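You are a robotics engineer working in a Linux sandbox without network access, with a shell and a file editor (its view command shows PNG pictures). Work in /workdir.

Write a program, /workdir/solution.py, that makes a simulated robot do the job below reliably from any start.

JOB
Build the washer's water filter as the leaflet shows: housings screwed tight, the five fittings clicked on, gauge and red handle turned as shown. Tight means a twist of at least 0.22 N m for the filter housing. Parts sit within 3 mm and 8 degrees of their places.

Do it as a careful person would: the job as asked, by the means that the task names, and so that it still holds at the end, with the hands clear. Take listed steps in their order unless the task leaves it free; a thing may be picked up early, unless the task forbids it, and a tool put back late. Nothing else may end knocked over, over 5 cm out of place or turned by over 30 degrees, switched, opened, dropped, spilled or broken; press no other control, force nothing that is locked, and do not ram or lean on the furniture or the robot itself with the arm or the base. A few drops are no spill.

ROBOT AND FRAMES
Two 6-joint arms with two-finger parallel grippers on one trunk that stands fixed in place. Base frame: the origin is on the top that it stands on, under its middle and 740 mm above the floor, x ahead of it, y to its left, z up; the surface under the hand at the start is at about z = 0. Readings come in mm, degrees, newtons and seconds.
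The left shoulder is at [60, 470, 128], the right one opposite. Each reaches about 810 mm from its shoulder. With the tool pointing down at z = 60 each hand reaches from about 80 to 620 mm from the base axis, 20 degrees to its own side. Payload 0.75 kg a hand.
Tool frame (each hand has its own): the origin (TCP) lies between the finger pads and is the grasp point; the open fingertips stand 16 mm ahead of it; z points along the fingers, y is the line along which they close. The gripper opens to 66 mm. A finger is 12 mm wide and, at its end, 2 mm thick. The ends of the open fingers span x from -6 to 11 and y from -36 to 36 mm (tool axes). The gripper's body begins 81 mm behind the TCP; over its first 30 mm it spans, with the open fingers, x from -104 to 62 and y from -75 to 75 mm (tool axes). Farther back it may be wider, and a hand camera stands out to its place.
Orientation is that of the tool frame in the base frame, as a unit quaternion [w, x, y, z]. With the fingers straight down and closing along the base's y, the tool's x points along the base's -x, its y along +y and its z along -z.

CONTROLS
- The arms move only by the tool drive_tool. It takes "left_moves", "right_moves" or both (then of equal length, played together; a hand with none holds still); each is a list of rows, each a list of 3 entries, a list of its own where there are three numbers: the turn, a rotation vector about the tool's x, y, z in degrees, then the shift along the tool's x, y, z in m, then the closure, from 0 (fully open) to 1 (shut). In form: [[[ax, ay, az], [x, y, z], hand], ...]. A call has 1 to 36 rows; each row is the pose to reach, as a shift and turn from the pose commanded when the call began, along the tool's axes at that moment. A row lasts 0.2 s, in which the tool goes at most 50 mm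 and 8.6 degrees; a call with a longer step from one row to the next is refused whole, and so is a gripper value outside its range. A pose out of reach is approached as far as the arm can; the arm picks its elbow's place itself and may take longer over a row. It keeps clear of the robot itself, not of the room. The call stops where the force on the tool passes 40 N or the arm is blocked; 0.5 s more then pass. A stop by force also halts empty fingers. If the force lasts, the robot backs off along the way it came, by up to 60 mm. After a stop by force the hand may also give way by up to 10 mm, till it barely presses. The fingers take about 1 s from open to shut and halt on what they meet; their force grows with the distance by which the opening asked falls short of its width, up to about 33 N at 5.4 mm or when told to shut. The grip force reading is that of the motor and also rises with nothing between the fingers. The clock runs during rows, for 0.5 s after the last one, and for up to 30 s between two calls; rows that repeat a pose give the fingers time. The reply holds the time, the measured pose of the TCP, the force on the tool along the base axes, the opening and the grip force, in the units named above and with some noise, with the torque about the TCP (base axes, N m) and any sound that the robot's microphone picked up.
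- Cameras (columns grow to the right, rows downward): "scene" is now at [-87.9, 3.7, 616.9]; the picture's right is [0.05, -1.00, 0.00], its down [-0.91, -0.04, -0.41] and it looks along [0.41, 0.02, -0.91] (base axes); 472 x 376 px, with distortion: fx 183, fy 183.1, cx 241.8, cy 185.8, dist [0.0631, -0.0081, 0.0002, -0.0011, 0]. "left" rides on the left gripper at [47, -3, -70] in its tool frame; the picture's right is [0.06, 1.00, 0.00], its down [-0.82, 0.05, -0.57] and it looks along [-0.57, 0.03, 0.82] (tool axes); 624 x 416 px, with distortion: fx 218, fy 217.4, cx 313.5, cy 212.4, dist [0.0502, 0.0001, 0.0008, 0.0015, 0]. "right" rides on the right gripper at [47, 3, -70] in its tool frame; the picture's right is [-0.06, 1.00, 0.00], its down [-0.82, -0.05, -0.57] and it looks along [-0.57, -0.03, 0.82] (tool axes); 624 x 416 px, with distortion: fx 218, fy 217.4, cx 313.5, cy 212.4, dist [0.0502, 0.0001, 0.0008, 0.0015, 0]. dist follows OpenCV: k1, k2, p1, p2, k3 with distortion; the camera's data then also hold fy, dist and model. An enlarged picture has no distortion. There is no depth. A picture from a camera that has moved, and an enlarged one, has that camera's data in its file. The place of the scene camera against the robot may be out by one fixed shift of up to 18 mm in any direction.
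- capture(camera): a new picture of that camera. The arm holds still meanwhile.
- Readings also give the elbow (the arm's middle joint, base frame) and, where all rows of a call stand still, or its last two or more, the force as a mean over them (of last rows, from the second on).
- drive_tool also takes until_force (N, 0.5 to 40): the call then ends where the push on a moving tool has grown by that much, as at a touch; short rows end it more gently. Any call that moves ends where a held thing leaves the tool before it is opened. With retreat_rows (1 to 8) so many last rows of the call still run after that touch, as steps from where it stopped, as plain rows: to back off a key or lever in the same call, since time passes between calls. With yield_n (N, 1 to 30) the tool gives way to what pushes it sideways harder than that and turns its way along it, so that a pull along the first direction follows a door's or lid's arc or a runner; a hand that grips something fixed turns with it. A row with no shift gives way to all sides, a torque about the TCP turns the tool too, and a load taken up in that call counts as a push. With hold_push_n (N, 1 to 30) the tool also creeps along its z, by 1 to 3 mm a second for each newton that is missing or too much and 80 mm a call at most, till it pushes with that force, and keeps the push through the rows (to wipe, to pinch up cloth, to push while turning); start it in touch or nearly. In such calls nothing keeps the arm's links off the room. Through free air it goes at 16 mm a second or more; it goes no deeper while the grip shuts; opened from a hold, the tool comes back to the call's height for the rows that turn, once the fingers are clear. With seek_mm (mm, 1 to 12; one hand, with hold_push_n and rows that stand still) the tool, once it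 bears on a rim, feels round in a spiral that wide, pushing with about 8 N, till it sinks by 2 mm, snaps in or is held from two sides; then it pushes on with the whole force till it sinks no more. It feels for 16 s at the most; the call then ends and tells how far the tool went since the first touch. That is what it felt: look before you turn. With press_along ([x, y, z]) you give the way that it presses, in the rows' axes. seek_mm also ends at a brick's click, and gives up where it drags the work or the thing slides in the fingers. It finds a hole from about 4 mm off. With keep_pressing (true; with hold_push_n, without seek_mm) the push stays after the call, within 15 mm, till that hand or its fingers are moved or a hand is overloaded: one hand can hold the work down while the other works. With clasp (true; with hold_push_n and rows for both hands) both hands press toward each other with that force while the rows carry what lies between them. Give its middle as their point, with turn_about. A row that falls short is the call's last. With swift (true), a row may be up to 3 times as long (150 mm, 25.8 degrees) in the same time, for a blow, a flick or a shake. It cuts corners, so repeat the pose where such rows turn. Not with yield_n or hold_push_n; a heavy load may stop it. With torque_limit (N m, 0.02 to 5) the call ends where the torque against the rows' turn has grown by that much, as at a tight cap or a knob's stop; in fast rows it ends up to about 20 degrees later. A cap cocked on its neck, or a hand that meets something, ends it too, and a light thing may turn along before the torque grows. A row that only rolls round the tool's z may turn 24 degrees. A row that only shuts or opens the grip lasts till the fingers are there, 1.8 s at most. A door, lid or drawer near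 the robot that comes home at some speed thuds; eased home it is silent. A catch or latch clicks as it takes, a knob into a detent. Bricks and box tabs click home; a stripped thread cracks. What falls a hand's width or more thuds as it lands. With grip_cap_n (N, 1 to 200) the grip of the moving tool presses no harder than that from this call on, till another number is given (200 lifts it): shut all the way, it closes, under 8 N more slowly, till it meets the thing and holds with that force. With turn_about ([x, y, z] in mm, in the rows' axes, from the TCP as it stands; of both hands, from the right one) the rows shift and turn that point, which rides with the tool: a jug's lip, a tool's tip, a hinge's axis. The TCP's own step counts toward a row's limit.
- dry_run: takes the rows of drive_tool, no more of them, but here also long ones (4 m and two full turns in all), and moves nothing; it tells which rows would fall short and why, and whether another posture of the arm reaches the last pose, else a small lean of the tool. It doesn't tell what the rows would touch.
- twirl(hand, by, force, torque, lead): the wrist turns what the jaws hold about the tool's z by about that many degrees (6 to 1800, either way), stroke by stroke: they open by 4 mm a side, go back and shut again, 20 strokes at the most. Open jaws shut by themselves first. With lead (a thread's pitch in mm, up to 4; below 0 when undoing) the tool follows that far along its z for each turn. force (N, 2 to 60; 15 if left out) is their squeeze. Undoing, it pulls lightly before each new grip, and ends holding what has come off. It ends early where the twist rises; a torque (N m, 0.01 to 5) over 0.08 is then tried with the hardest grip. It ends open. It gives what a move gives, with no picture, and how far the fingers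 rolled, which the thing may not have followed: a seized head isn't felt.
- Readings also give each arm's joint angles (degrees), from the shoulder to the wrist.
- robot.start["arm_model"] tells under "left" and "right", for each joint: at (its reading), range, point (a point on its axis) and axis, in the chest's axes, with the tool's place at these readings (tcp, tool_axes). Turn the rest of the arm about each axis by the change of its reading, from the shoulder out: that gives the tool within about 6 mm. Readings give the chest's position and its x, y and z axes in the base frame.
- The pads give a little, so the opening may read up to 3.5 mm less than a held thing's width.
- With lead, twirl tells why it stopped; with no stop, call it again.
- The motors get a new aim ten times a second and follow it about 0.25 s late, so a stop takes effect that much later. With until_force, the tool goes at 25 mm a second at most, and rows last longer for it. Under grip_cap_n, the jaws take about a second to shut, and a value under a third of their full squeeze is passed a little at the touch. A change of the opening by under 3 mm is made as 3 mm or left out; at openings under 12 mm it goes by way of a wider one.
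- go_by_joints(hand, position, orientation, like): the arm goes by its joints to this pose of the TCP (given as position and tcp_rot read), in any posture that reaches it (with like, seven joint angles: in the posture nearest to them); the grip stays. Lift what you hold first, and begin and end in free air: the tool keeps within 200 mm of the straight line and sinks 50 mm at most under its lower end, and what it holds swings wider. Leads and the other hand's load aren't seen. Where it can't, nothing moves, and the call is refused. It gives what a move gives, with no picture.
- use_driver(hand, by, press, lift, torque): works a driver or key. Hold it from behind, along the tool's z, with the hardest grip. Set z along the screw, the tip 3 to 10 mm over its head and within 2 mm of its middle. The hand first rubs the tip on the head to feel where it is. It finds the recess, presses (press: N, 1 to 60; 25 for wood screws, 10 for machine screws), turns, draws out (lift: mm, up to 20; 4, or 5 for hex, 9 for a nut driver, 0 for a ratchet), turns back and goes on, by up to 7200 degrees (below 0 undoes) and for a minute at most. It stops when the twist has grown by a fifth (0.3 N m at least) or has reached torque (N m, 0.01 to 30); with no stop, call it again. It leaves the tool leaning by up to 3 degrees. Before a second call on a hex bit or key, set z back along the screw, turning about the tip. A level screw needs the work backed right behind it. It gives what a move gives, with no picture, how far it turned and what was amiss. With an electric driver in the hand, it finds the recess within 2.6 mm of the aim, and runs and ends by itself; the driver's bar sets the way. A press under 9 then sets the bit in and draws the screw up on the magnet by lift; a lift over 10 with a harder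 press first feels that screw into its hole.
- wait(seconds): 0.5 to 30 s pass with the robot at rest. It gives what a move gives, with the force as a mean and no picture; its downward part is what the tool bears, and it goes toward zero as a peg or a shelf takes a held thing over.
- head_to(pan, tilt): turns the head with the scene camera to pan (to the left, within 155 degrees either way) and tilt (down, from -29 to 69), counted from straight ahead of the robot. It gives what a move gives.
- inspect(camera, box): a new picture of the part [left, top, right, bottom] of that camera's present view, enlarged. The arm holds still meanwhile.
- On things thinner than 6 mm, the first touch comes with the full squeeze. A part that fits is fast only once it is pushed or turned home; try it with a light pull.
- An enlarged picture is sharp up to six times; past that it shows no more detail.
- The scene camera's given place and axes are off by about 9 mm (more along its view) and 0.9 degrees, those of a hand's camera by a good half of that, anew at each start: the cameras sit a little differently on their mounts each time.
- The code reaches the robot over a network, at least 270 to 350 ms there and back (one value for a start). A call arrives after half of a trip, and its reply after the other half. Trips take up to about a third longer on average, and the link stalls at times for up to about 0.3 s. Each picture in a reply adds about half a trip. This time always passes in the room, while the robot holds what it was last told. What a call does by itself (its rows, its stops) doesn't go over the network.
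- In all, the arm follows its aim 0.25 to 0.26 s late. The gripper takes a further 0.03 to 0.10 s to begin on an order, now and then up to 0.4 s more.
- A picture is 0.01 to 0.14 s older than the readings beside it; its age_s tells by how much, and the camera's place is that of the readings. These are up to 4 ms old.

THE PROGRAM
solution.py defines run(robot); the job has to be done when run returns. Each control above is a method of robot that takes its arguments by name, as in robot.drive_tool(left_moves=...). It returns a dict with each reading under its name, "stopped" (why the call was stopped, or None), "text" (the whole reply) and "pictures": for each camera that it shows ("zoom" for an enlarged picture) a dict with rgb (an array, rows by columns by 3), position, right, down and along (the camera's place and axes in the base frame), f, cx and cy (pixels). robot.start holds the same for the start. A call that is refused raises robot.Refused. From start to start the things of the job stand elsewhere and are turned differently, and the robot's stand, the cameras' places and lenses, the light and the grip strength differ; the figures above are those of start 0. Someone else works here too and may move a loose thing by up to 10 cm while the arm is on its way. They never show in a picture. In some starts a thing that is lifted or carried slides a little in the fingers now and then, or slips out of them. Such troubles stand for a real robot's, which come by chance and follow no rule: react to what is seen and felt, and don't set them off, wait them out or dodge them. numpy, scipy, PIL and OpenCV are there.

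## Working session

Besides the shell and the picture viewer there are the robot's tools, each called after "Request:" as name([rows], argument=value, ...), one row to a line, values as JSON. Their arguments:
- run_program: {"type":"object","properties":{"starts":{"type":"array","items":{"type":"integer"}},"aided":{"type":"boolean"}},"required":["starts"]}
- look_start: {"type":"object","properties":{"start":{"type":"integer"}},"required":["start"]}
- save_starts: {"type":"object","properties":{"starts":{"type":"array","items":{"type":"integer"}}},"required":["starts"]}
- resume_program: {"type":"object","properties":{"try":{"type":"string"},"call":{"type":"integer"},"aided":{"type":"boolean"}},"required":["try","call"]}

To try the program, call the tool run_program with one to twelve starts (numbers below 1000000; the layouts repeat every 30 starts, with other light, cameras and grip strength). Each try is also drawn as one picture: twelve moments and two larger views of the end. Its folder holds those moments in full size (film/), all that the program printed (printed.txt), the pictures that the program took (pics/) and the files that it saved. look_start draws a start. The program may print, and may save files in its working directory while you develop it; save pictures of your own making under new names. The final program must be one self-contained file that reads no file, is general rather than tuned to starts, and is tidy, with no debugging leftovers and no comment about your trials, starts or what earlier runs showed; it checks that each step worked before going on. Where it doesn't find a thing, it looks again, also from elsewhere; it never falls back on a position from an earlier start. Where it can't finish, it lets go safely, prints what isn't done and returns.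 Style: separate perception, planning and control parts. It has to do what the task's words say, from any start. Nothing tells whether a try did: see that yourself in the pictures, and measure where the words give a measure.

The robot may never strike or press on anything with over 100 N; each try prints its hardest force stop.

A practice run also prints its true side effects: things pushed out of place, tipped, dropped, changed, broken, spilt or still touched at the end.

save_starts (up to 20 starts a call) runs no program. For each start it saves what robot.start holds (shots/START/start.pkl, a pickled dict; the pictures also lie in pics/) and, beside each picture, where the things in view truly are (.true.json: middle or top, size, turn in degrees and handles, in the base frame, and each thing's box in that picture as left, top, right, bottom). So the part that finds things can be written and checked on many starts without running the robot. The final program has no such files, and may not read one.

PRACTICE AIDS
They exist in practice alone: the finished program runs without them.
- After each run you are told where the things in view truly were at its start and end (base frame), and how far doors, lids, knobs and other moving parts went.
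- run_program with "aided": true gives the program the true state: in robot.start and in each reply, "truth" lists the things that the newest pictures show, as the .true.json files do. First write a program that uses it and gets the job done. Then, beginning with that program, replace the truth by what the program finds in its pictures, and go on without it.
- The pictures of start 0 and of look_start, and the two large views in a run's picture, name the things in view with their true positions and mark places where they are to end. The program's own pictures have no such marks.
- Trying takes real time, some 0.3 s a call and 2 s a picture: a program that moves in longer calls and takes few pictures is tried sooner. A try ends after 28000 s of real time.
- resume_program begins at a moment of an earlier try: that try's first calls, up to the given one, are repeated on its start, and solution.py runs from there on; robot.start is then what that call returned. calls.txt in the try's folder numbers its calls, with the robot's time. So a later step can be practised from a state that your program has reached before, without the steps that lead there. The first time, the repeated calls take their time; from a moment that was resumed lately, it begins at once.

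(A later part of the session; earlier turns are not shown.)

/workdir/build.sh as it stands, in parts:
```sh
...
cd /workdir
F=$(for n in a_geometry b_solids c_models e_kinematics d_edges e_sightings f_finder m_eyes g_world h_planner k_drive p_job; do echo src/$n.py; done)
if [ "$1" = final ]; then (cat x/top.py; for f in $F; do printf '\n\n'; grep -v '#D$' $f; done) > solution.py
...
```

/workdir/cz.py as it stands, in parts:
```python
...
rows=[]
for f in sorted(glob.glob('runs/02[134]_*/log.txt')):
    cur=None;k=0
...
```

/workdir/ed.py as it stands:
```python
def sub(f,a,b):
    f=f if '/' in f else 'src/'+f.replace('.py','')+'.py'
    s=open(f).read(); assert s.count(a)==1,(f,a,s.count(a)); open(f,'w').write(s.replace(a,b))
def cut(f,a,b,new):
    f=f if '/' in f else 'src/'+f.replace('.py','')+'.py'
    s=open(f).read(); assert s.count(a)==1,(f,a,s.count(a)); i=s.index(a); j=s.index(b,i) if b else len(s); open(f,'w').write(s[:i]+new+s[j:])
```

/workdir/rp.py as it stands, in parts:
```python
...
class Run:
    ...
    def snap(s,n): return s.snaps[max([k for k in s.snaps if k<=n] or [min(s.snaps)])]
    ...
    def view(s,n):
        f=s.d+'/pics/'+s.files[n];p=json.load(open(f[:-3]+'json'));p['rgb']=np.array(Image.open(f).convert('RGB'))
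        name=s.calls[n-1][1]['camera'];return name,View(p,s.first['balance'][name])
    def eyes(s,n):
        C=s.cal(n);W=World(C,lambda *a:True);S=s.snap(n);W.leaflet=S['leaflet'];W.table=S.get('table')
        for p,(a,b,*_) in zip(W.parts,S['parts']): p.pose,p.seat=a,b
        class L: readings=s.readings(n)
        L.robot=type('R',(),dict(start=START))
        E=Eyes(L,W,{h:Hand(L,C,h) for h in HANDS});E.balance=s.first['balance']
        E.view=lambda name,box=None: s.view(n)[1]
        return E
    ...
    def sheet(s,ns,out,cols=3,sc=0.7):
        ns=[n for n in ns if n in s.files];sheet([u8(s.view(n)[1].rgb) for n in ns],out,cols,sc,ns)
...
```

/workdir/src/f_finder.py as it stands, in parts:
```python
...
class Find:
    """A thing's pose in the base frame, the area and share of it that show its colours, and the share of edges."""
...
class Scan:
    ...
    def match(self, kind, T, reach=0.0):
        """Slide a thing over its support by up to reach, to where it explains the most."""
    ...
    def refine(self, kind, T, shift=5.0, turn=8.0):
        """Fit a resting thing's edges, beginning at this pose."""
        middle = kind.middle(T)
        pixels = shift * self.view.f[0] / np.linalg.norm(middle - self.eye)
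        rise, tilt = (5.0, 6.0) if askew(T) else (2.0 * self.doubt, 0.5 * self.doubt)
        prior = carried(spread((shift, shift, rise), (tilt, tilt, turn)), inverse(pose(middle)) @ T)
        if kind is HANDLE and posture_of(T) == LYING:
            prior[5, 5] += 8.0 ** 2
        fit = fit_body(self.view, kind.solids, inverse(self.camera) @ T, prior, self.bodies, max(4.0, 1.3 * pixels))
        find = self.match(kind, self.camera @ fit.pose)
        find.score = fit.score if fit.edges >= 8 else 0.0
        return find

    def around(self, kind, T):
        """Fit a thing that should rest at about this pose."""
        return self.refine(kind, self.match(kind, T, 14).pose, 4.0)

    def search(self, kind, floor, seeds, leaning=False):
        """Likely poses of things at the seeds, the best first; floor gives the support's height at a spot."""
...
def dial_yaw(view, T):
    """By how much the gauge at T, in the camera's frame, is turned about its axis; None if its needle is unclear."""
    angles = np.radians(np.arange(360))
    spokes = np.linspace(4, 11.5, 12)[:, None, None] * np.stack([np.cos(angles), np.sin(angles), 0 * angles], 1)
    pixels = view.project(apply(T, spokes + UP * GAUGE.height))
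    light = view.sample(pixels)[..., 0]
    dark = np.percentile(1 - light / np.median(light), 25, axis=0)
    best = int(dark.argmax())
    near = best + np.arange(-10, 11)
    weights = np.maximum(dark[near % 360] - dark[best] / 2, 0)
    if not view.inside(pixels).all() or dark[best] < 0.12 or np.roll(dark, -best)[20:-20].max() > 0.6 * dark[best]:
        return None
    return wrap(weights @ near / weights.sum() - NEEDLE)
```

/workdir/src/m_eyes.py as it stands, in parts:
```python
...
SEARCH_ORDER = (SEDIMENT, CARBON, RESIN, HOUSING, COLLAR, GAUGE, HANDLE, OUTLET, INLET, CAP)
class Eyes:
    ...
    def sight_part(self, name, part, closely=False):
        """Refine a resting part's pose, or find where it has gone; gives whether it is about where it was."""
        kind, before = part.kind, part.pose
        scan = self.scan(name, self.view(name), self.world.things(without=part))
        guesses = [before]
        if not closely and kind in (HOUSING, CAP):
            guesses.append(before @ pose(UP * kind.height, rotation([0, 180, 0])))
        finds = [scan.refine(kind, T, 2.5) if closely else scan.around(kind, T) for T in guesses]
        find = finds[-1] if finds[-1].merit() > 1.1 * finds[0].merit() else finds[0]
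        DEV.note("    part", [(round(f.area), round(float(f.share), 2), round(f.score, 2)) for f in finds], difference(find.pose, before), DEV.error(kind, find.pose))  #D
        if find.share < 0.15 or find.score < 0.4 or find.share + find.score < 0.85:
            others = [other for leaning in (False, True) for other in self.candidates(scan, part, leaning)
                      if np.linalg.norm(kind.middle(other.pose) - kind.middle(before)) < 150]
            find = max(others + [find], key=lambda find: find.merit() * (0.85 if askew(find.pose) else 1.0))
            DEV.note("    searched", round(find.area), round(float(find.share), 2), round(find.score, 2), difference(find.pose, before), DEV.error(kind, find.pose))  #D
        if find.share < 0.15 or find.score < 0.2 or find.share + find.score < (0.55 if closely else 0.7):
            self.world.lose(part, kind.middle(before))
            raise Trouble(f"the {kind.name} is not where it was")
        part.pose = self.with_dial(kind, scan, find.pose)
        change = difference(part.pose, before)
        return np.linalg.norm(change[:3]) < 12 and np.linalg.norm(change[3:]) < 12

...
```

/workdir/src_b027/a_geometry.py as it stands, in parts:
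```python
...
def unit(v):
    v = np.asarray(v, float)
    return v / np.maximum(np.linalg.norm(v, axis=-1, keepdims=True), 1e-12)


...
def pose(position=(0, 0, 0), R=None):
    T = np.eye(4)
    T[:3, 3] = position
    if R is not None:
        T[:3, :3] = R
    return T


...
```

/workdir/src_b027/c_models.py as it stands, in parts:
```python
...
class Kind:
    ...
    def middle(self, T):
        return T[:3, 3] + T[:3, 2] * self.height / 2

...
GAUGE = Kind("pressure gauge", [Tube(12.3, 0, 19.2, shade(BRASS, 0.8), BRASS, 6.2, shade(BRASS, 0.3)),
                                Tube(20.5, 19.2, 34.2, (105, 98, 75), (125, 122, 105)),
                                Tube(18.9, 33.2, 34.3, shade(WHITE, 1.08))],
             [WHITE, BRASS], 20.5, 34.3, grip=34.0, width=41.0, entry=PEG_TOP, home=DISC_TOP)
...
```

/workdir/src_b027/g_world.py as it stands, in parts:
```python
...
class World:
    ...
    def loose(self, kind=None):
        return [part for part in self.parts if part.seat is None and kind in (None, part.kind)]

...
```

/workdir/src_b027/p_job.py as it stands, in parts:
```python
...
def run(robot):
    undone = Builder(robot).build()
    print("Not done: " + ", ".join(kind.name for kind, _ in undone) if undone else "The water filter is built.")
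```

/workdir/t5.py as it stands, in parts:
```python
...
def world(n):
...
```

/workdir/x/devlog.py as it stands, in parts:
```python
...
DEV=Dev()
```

```bash
cd /workdir; python3 - <<'E'
from ed import *
sub('f_finder','''        find.score = fit.score if fit.edges >= 8 else 0.0
        return find
''','''        find.score = fit.score if fit.edges >= 8 else 0.0
        if kind is GAUGE and find.score:        # its steel case mirrors the table, and so does its dial in the shade
            find.score += 0.1
            if find.share < 0.5 and dial_yaw(self.view, fit.pose) is not None:
                find.area, find.share = 0.5 * math.pi * kind.radius ** 2, 0.5
        return find
''')
sub('f_finder','''        return self.refine(kind, self.match(kind, T, 14).pose, 4.0)
''','''        guesses = [self.match(kind, T, 14).pose] + [T] * (kind is GAUGE)
        return max((self.refine(kind, guess, 4.0) for guess in guesses), key=Find.merit)
''')
sub('f_finder','''    angles = np.radians(np.arange(360))
''','''    if T[:3, 2] @ unit(T[:3, 3]) > -0.3:
        return None
    angles = np.radians(np.arange(360))
''')
sub('m_eyes','(0.55 if closely else 0.7)','0.55')
E
cat > t13.py <<'E'
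# replay of sight_part: python3 t13.py pattern RUN...
from rp import *
def looks(run,pat):
    R=Run(run);kind=None;last=None;seen=set()
    for l in open(R.d+'/log.txt'):
        w=l.split()
        if len(w)<2 or not w[0].isdigit(): continue
        n=int(w[0])
        if w[1]=='move': kind=next(k for k in SEARCH_ORDER if k.name in l);count=0;last=None;m=n;down=None
        if w[1]=='put': down=1
        if w[1]=='part' and re.search(pat,kind.name) and not down:
            E=R.eyes(n);name=R.view(n)[0];H=E.hands[name]
            E.world.table=R.snap(m)['table']
            ps=[p for p in E.world.loose(kind) if p.pose is not None]
            if not ps: continue
            p=min(ps,key=lambda p:np.linalg.norm(kind.middle(p.pose)-H.pose()[:3,3]))
            if count and last is not None: p.pose=last
            DEV.truth=R.calls[n-1][2].get('truth') or [];notes=[];DEV.note=lambda *a:notes.append(' '.join(map(str,a)))
            try: r=E.sight_part(name,p,closely=count>0);last=p.pose
            except Trouble as t: r='LOST'
            count+=1
            print(run[4:],n,kind.name,r,'| old',l[l.index('part')+5:l.index('] [')+1],l[l.index('err'):].strip() if 'err' in l else '','| new',notes[-1][4:].split(' [ ')[0].split(' [-')[0],notes[-1][notes[-1].find('err'):] if 'err' in notes[-1] else '')
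for r in sys.argv[2:]: looks(r,sys.argv[1])
E
python3 t13.py gauge $(cd runs; ls -d 027_start{59,50,51,53,54,55,56,57,58,64})
```

```text
start50 532 pressure gauge True | old [(1210, 0.71, 0.37)] err [ 7.8  1.9 -0.6] tilt 0/0 | new part [(1211, 0.71, 0.46)] err [ 7.8  1.9 -0.6] tilt 0/0
start50 586 pressure gauge True | old [(1197, 0.67, 0.51)] err [1.3 6.6 8.8] tilt 0/48 | new part [(1193, 0.67, 0.61)] err [1.3 6.6 8.8] tilt 0/48
start50 589 pressure gauge True | old [(980, 0.55, 0.5)] err [-0.6  7.5  7.5] tilt 0/57 | new part [(981, 0.55, 0.61)] err [-0.6  7.6  7.4] tilt 0/57
start50 692 pressure gauge True | old [(585, 0.42, 0.63)] err [11.5  2.5  1.3] tilt 69/69 | new part [(660, 0.5, 0.73)] err [11.5  2.5  1.3] tilt 69/69
start50 695 pressure gauge True | old [(451, 0.32, 0.59)] err [11.   2.6  0.8] tilt 69/69 | new part [(660, 0.5, 0.69)] err [11.   2.6  0.8] tilt 69/69
start50 738 pressure gauge True | old [(1306, 0.76, 0.65)] err [10.2  0.2  0.6] tilt 0/0 | new part [(1306, 0.76, 0.75)] err [10.2  0.2  0.6] tilt 0/0
start50 741 pressure gauge True | old [(1209, 0.7, 0.66)] err [10.1  0.1  0.6] tilt 0/0 | new part [(1209, 0.7, 0.76)] err [10.1  0.1  0.6] tilt 0/0
start51 229 pressure gauge True | old [(1431, 0.82, 0.72)] err [ 0.1 -0.9  1.9] tilt 0/0 | new part [(1431, 0.82, 0.82)] err [ 0.1 -0.9  1.9] tilt 0/0
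start51 232 pressure gauge True | old [(1376, 0.77, 0.63)] err [-0.1 -0.7  1.7] tilt 0/0 | new part [(1376, 0.77, 0.74)] err [-0.1 -0.7  1.7] tilt 0/0
start51 252 pressure gauge True | old [(1291, 0.75, 0.61)] err [ 0.7 -3.   0.5] tilt 0/0 | new part [(1291, 0.75, 0.71)] err [ 0.7 -3.   0.5] tilt 0/0
start51 255 pressure gauge True | old [(1215, 0.7, 0.52)] err [ 0.7 -2.8  0. ] tilt 0/0 | new part [(1215, 0.7, 0.62)] err [ 0.7 -2.8 -0. ] tilt 0/0
start53 317 pressure gauge True | old [(1436, 0.81, 0.55)] err [ 4.4 -0.3  0.7] tilt 0/0 | new part [(1436, 0.81, 0.66)] err [ 4.4 -0.3  0.7] tilt 0/0
start53 320 pressure gauge True | old [(1385, 0.77, 0.54)] err [ 4.2  0.1 -0. ] tilt 0/0 | new part [(1385, 0.77, 0.64)] err [ 4.2  0.1 -0. ] tilt 0/0
start54 469 pressure gauge True | old [(1377, 0.78, 0.75)] err [-6.5 -2.8  0.7] tilt 0/0 | new part [(1377, 0.78, 0.85)] err [-6.5 -2.8  0.7] tilt 0/0
start54 472 pressure gauge True | old [(1301, 0.73, 0.7)] err [-6.5 -2.6  0.7] tilt 0/0 | new part [(1301, 0.73, 0.8)] err [-6.5 -2.6  0.7] tilt 0/0
start55 576 pressure gauge True | old [(1305, 0.77, 0.65)] err [0.6 1.9 1.2] tilt 0/0 | new part [(1305, 0.77, 0.75)] err [0.6 1.9 1.2] tilt 0/0
start55 579 pressure gauge True | old [(1158, 0.64, 0.57)] err [-0.7  0.8  4.7] tilt 0/0 | new part [(1158, 0.64, 0.67)] err [-0.7  0.8  4.7] tilt 0/0
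start55 612 pressure gauge True | old [(1344, 0.74, 0.47)] err [0.5 1.4 6.1] tilt 0/0 | new part [(1342, 0.74, 0.57)] err [0.5 1.4 6.1] tilt 0/0
start55 615 pressure gauge True | old [(1385, 0.78, 0.51)] err [ 1.9 -0.7  1.3] tilt 0/0 | new part [(1385, 0.78, 0.61)] err [ 1.9 -0.7  1.3] tilt 0/0
start56 283 pressure gauge True | old [(1424, 0.82, 0.8)] err [0.1 0.4 1.2] tilt 0/0 | new part [(1424, 0.82, 0.9)] err [0.1 0.4 1.2] tilt 0/0
start56 286 pressure gauge True | old [(1338, 0.76, 0.7)] err [-0.   1.1  1.1] tilt 0/0 | new part [(1338, 0.76, 0.8)] err [-0.   1.1  1.1] tilt 0/0
start57 484 pressure gauge True | old [(1261, 0.73, 0.56)] err [ 0.1 -0.1  0.9] tilt 0/0 | new part [(1261, 0.73, 0.66)] err [ 0.1 -0.1  0.9] tilt 0/0
start57 487 pressure gauge True | old [(1210, 0.7, 0.5)] err [ 0.3 -0.1  0.7] tilt 0/0 | new part [(1210, 0.7, 0.6)] err [ 0.3 -0.1  0.7] tilt 0/0
start58 350 pressure gauge True | old [(1379, 0.79, 0.76)] err [-3.5 -0.8 -0.1] tilt 0/0 | new part [(1379, 0.79, 0.86)] err [-3.5 -0.8 -0.1] tilt 0/0
start58 353 pressure gauge True | old [(1313, 0.74, 0.72)] err [-3.6 -0.6 -0.1] tilt 0/0 | new part [(1313, 0.74, 0.82)] err [-3.6 -0.6 -0.1] tilt 0/0
start59 636 pressure gauge True | old [(1365, 0.79, 0.56)] err [ 1.6 -3.6  1.4] tilt 0/0 | new part [(1364, 0.79, 0.66)] err [ 1.6 -3.6  1.5] tilt 0/0
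start59 639 pressure gauge True | old [(1323, 0.76, 0.56)] err [ 1.9 -3.3 -1.3] tilt 0/0 | new part [(1322, 0.76, 0.66)] err [ 1.9 -3.3 -1.3] tilt 0/0
start59 679 pressure gauge LOST | old [(-795, -0.48, 0.0)] err [ 243.6 -215.9    0.4] tilt 180/0 | new searched -919 -0.54 0.0 err [ 238.2 -238.3    0.2] tilt 180/0
start59 803 pressure gauge True | old [(621, 0.49, 0.48)] err [ 2.1 -4.1 -1.2] tilt 180/179 | new part [(621, 0.49, 0.58)] err [ 2.1 -4.1 -1.2] tilt 180/179
start59 806 pressure gauge True | old [(648, 0.51, 0.3)] err [ 2.4 -3.9 -0.8] tilt 180/179 | new part [(648, 0.51, 0.4)] err [ 2.4 -3.9 -0.8] tilt 180/179
start59 887 pressure gauge True | old [(-582, -0.3, 0.44)] err [ 1.  -2.4 -0.7] tilt 90/90 | new part [(660, 0.5, 0.54)] err [ 1.  -2.4 -0.7] tilt 90/90
start59 939 pressure gauge True | old [(-561, -0.28, 0.48)] err [ 1.1 -2.4 -0.5] tilt 90/90 | new part [(660, 0.5, 0.58)] err [ 1.1 -2.4 -0.4] tilt 90/90
start59 1296 pressure gauge True | old [(-589, -0.3, 0.46)] err [ 0.8 -2.1 -0.8] tilt 90/90 | new part [(660, 0.5, 0.56)] err [ 0.8 -2.2 -0.9] tilt 90/90
start59 1351 pressure gauge True | old [(-624, -0.31, 0.47)] err [-0.2 -0.9 -0. ] tilt 90/89 | new part [(660, 0.5, 0.57)] err [-0.2 -0.9 -0. ] tilt 90/89
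start59 1487 pressure gauge True | old [(315, 0.24, 0.37)] err [ 1.9 -3.3 -2.2] tilt 90/88 | new searched 314 0.24 0.47 err [ 1.9 -3.3 -2.2] tilt 90/88
start59 1602 pressure gauge True | old [(492, 0.36, 0.57)] err [ 1.  -2.3 -1.4] tilt 90/90 | new part [(492, 0.36, 0.68)] err [ 1.  -2.2 -1.4] tilt 90/90
start59 1605 pressure gauge True | old [(644, 0.45, 0.5)] err [ 1.5 -2.  -1.9] tilt 90/90 | new part [(644, 0.45, 0.61)] err [ 1.5 -2.  -1.9] tilt 90/90
start64 463 pressure gauge True | old [(1458, 0.81, 0.69)] err [ 3.6 -2.3 -0.2] tilt 0/0 | new part [(1459, 0.81, 0.79)] err [ 3.6 -2.3 -0.2] tilt 0/0
start64 466 pressure gauge True | old [(1310, 0.75, 0.47)] err [ 3.9 -2.  -1.1] tilt 0/0 | new part [(1311, 0.75, 0.57)] err [ 3.9 -2.  -1.1] tilt 0/0
```

```bash
cd /workdir; W=190 ./lg 027_start50 490 760 'settle|lowered|push' | head -70; python3 - <<'E'
from rp import *
R=Run('027_start50');R.sheet([532,586,589,692],'v/a.png',2,1.3)
E
```

```text
 490     manifold left 0.84 314 px 7 [ 0.   -0.09  0.05  0.1  -0.08  0.02]
 490     seated 0.49 69 [-0.29 -0.06  0.2   0.23 -0.34  1.01] 0.31 TRUE xy [0. 0.] z [38.0, 68.0] yaw 2 tilt 0 mani [305.0, -50.0] -90.0
 490 == bleed cap (0.0, -36.0)
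 490  move bleed cap right lean 0 cost 4.1 -> None
 494     part [(397, 0.81, 0.93), (323, 0.66, 0.73)] [-1.13 -1.13  0.17 -0.07  0.08 -0.01] err [16.  -2.1 -1.6] tilt 0/0
 497     part [(405, 0.81, 0.89)] [ 0.15  0.2  -0.26  0.01 -0.01  0.  ] err [16.1 -1.9 -1.8] tilt 0/0
 501   gripped F [0.3, 0.0, 7.2] Tz 0.02 w 19.8 33.4
 503     held 0.98 34 [-0.07  0.1  -0.09 -0.01  0.02  0.  ] g [ 2.5   0.08 19.16]
 506     manifold right 0.82 323 px 4 [-0.29 -0.28 -0.04  0.1   0.12 -0.08]
 506     held 0.92 33 [ 0.01 -0.01 -0.03 -0.01  0.   -0.  ] g [ 2.49  0.07 19.19]
 506     miss [ 1.24 -0.82 25.36 -0.23 -0.48  0.17]
 508     manifold right 0.76 254 px 3 [-0.12 -0.35 -0.14  0.09  0.13  0.  ]
 508     held 0.94 27 [ 0.11 -0.   -0.13 -0.    0.01  0.  ] g [ 2.39  0.1  19.32]
 508     miss [-0.62 -0.1   6.64 -0.03  0.05 -0.26]
 519    !! drive_tool None snap
 523     manifold right 0.77 253 px 7 [ 0.06 -0.13 -0.04 -0.01  0.13 -0.01]
 523     seated 0.86 49 [ 0.06 -0.06 -0.92  0.02  0.05  0.  ] 0.3 TRUE xy [-0.  0.] z [38.0, 58.0] yaw -5 tilt 0 mani [305.0, -50.0] -90.0
 523 == pressure gauge (66.0, -36.0)
 530  move pressure gauge right lean 0 cost 4.4 -> None
 532     part [(1210, 0.71, 0.37)] [ 1.61  2.42 -1.71  0.02  0.02  0.  ] err [ 7.8  1.9 -0.6] tilt 0/0
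 532     searched 1195 0.69 0.51 [ 20.05  14.09   9.42  44.52 -23.8  -51.66] err [0.6 7.2 4.7] tilt 0/48
 583  move pressure gauge right lean -45 cost 8.0 -> 0
 586     part [(1197, 0.67, 0.51)] [-1.21  2.39  3.43 -0.14  3.52  0.91] err [1.3 6.6 8.8] tilt 0/48
 589     part [(980, 0.55, 0.5)] [ 1.22  3.02 -2.22  8.83 -4.03 -1.16] err [-0.6  7.5  7.5] tilt 0/57
 593   gripped F [-0.9, -2.6, 5.7] Tz -0.04 w 39.0 33.4
 595     held 0.15 26 [-0.01 -1.24 -0.49  0.01  0.01  0.  ] g [-14.27  -0.06  27.67]
 611   put down at [ 150. -210.    0.] 0
 614     held 0.2 28 [ 0.02  1.5  -1.17  0.    0.    0.  ] g [-16.7   -0.06  26.23]
 623     part [(210, 0.12, 0.21)] [-3.85 -4.04 -0.64  0.03  0.01  0.  ] err [ 6.9  8.6 -1.5] tilt 69/0
 623     searched 556 0.36 0.66 [  -6.94  -26.2    12.48    0.26 -102.69 -147.64] err [10.5  2.8  0.4] tilt 69/69
 690  move pressure gauge right lean 42 cost 8.4 -> 0
 692     part [(585, 0.42, 0.63)] [-0.16  1.22 -0.61  0.21 -0.15 -0.02] err [11.5  2.5  1.3] tilt 69/69
 695     part [(451, 0.32, 0.59)] [ 0.21 -0.72  0.23 -0.28 -0.1  -0.01] err [11.   2.6  0.8] tilt 69/69
 700   gripped F [-0.8, -0.1, 6.2] Tz -0.03 w 39.0 32.7
 702     held 0.65 168 [ 0.27 -0.35  0.62 -0.37 -0.32 -0.16] g [19.93  0.26 26.56]
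 724   put down at [ 150. -180.    0.] 0
 728     held 0.71 173 [ 0.08  0.26 -0.14  0.38  0.03 -0.12] g [19.83  0.35 26.84]
 736     part [(770, 0.44, 0.76)] [0.13 0.44 0.73 0.18 0.03 0.  ] err [8.1 2.2 0.9] tilt 0/0
 736  move pressure gauge right lean 0 cost 3.0 -> None
 738     part [(1306, 0.76, 0.65)] [ 2.76  0.79 -0.31  0.01 -0.01 -0.01] err [10.2  0.2  0.6] tilt 0/0
 741     part [(1209, 0.7, 0.66)] [ 0.06 -0.09  0.04  0.05 -0.07 -0.06] err [10.1  0.1  0.6] tilt 0/0
 745   gripped F [-0.1, -0.3, 7.5] Tz 0.0 w 39.2 33.0
 747     held 0.65 131 [ 0.02 -0.16 -0.01 -0.   -0.02  0.  ] g [ 1.97  0.17 33.7 ]
 749     manifold right 0.78 211 px 3 [-0.06 -0.05 -0.32 -0.03  0.    0.09]
 749     held 0.62 125 [ 0.02 -0.01  0.03 -0.01 -0.01 -0.  ] g [ 1.98  0.17 33.67]
 749     miss [ 1.58 -1.5  18.2  -0.01 -0.01 -0.1 ]
 751     manifold right 0.73 196 px 3 [-0.31  0.   -0.12  0.03  0.03  0.09]
 751     held 0.55 109 [ 0.02 -0.04  0.03 -0.03 -0.02  0.  ] g [ 2.03  0.17 33.64]
 751     miss [ 1.34 -1.94  4.55 -0.13 -0.05 -0.05]
```

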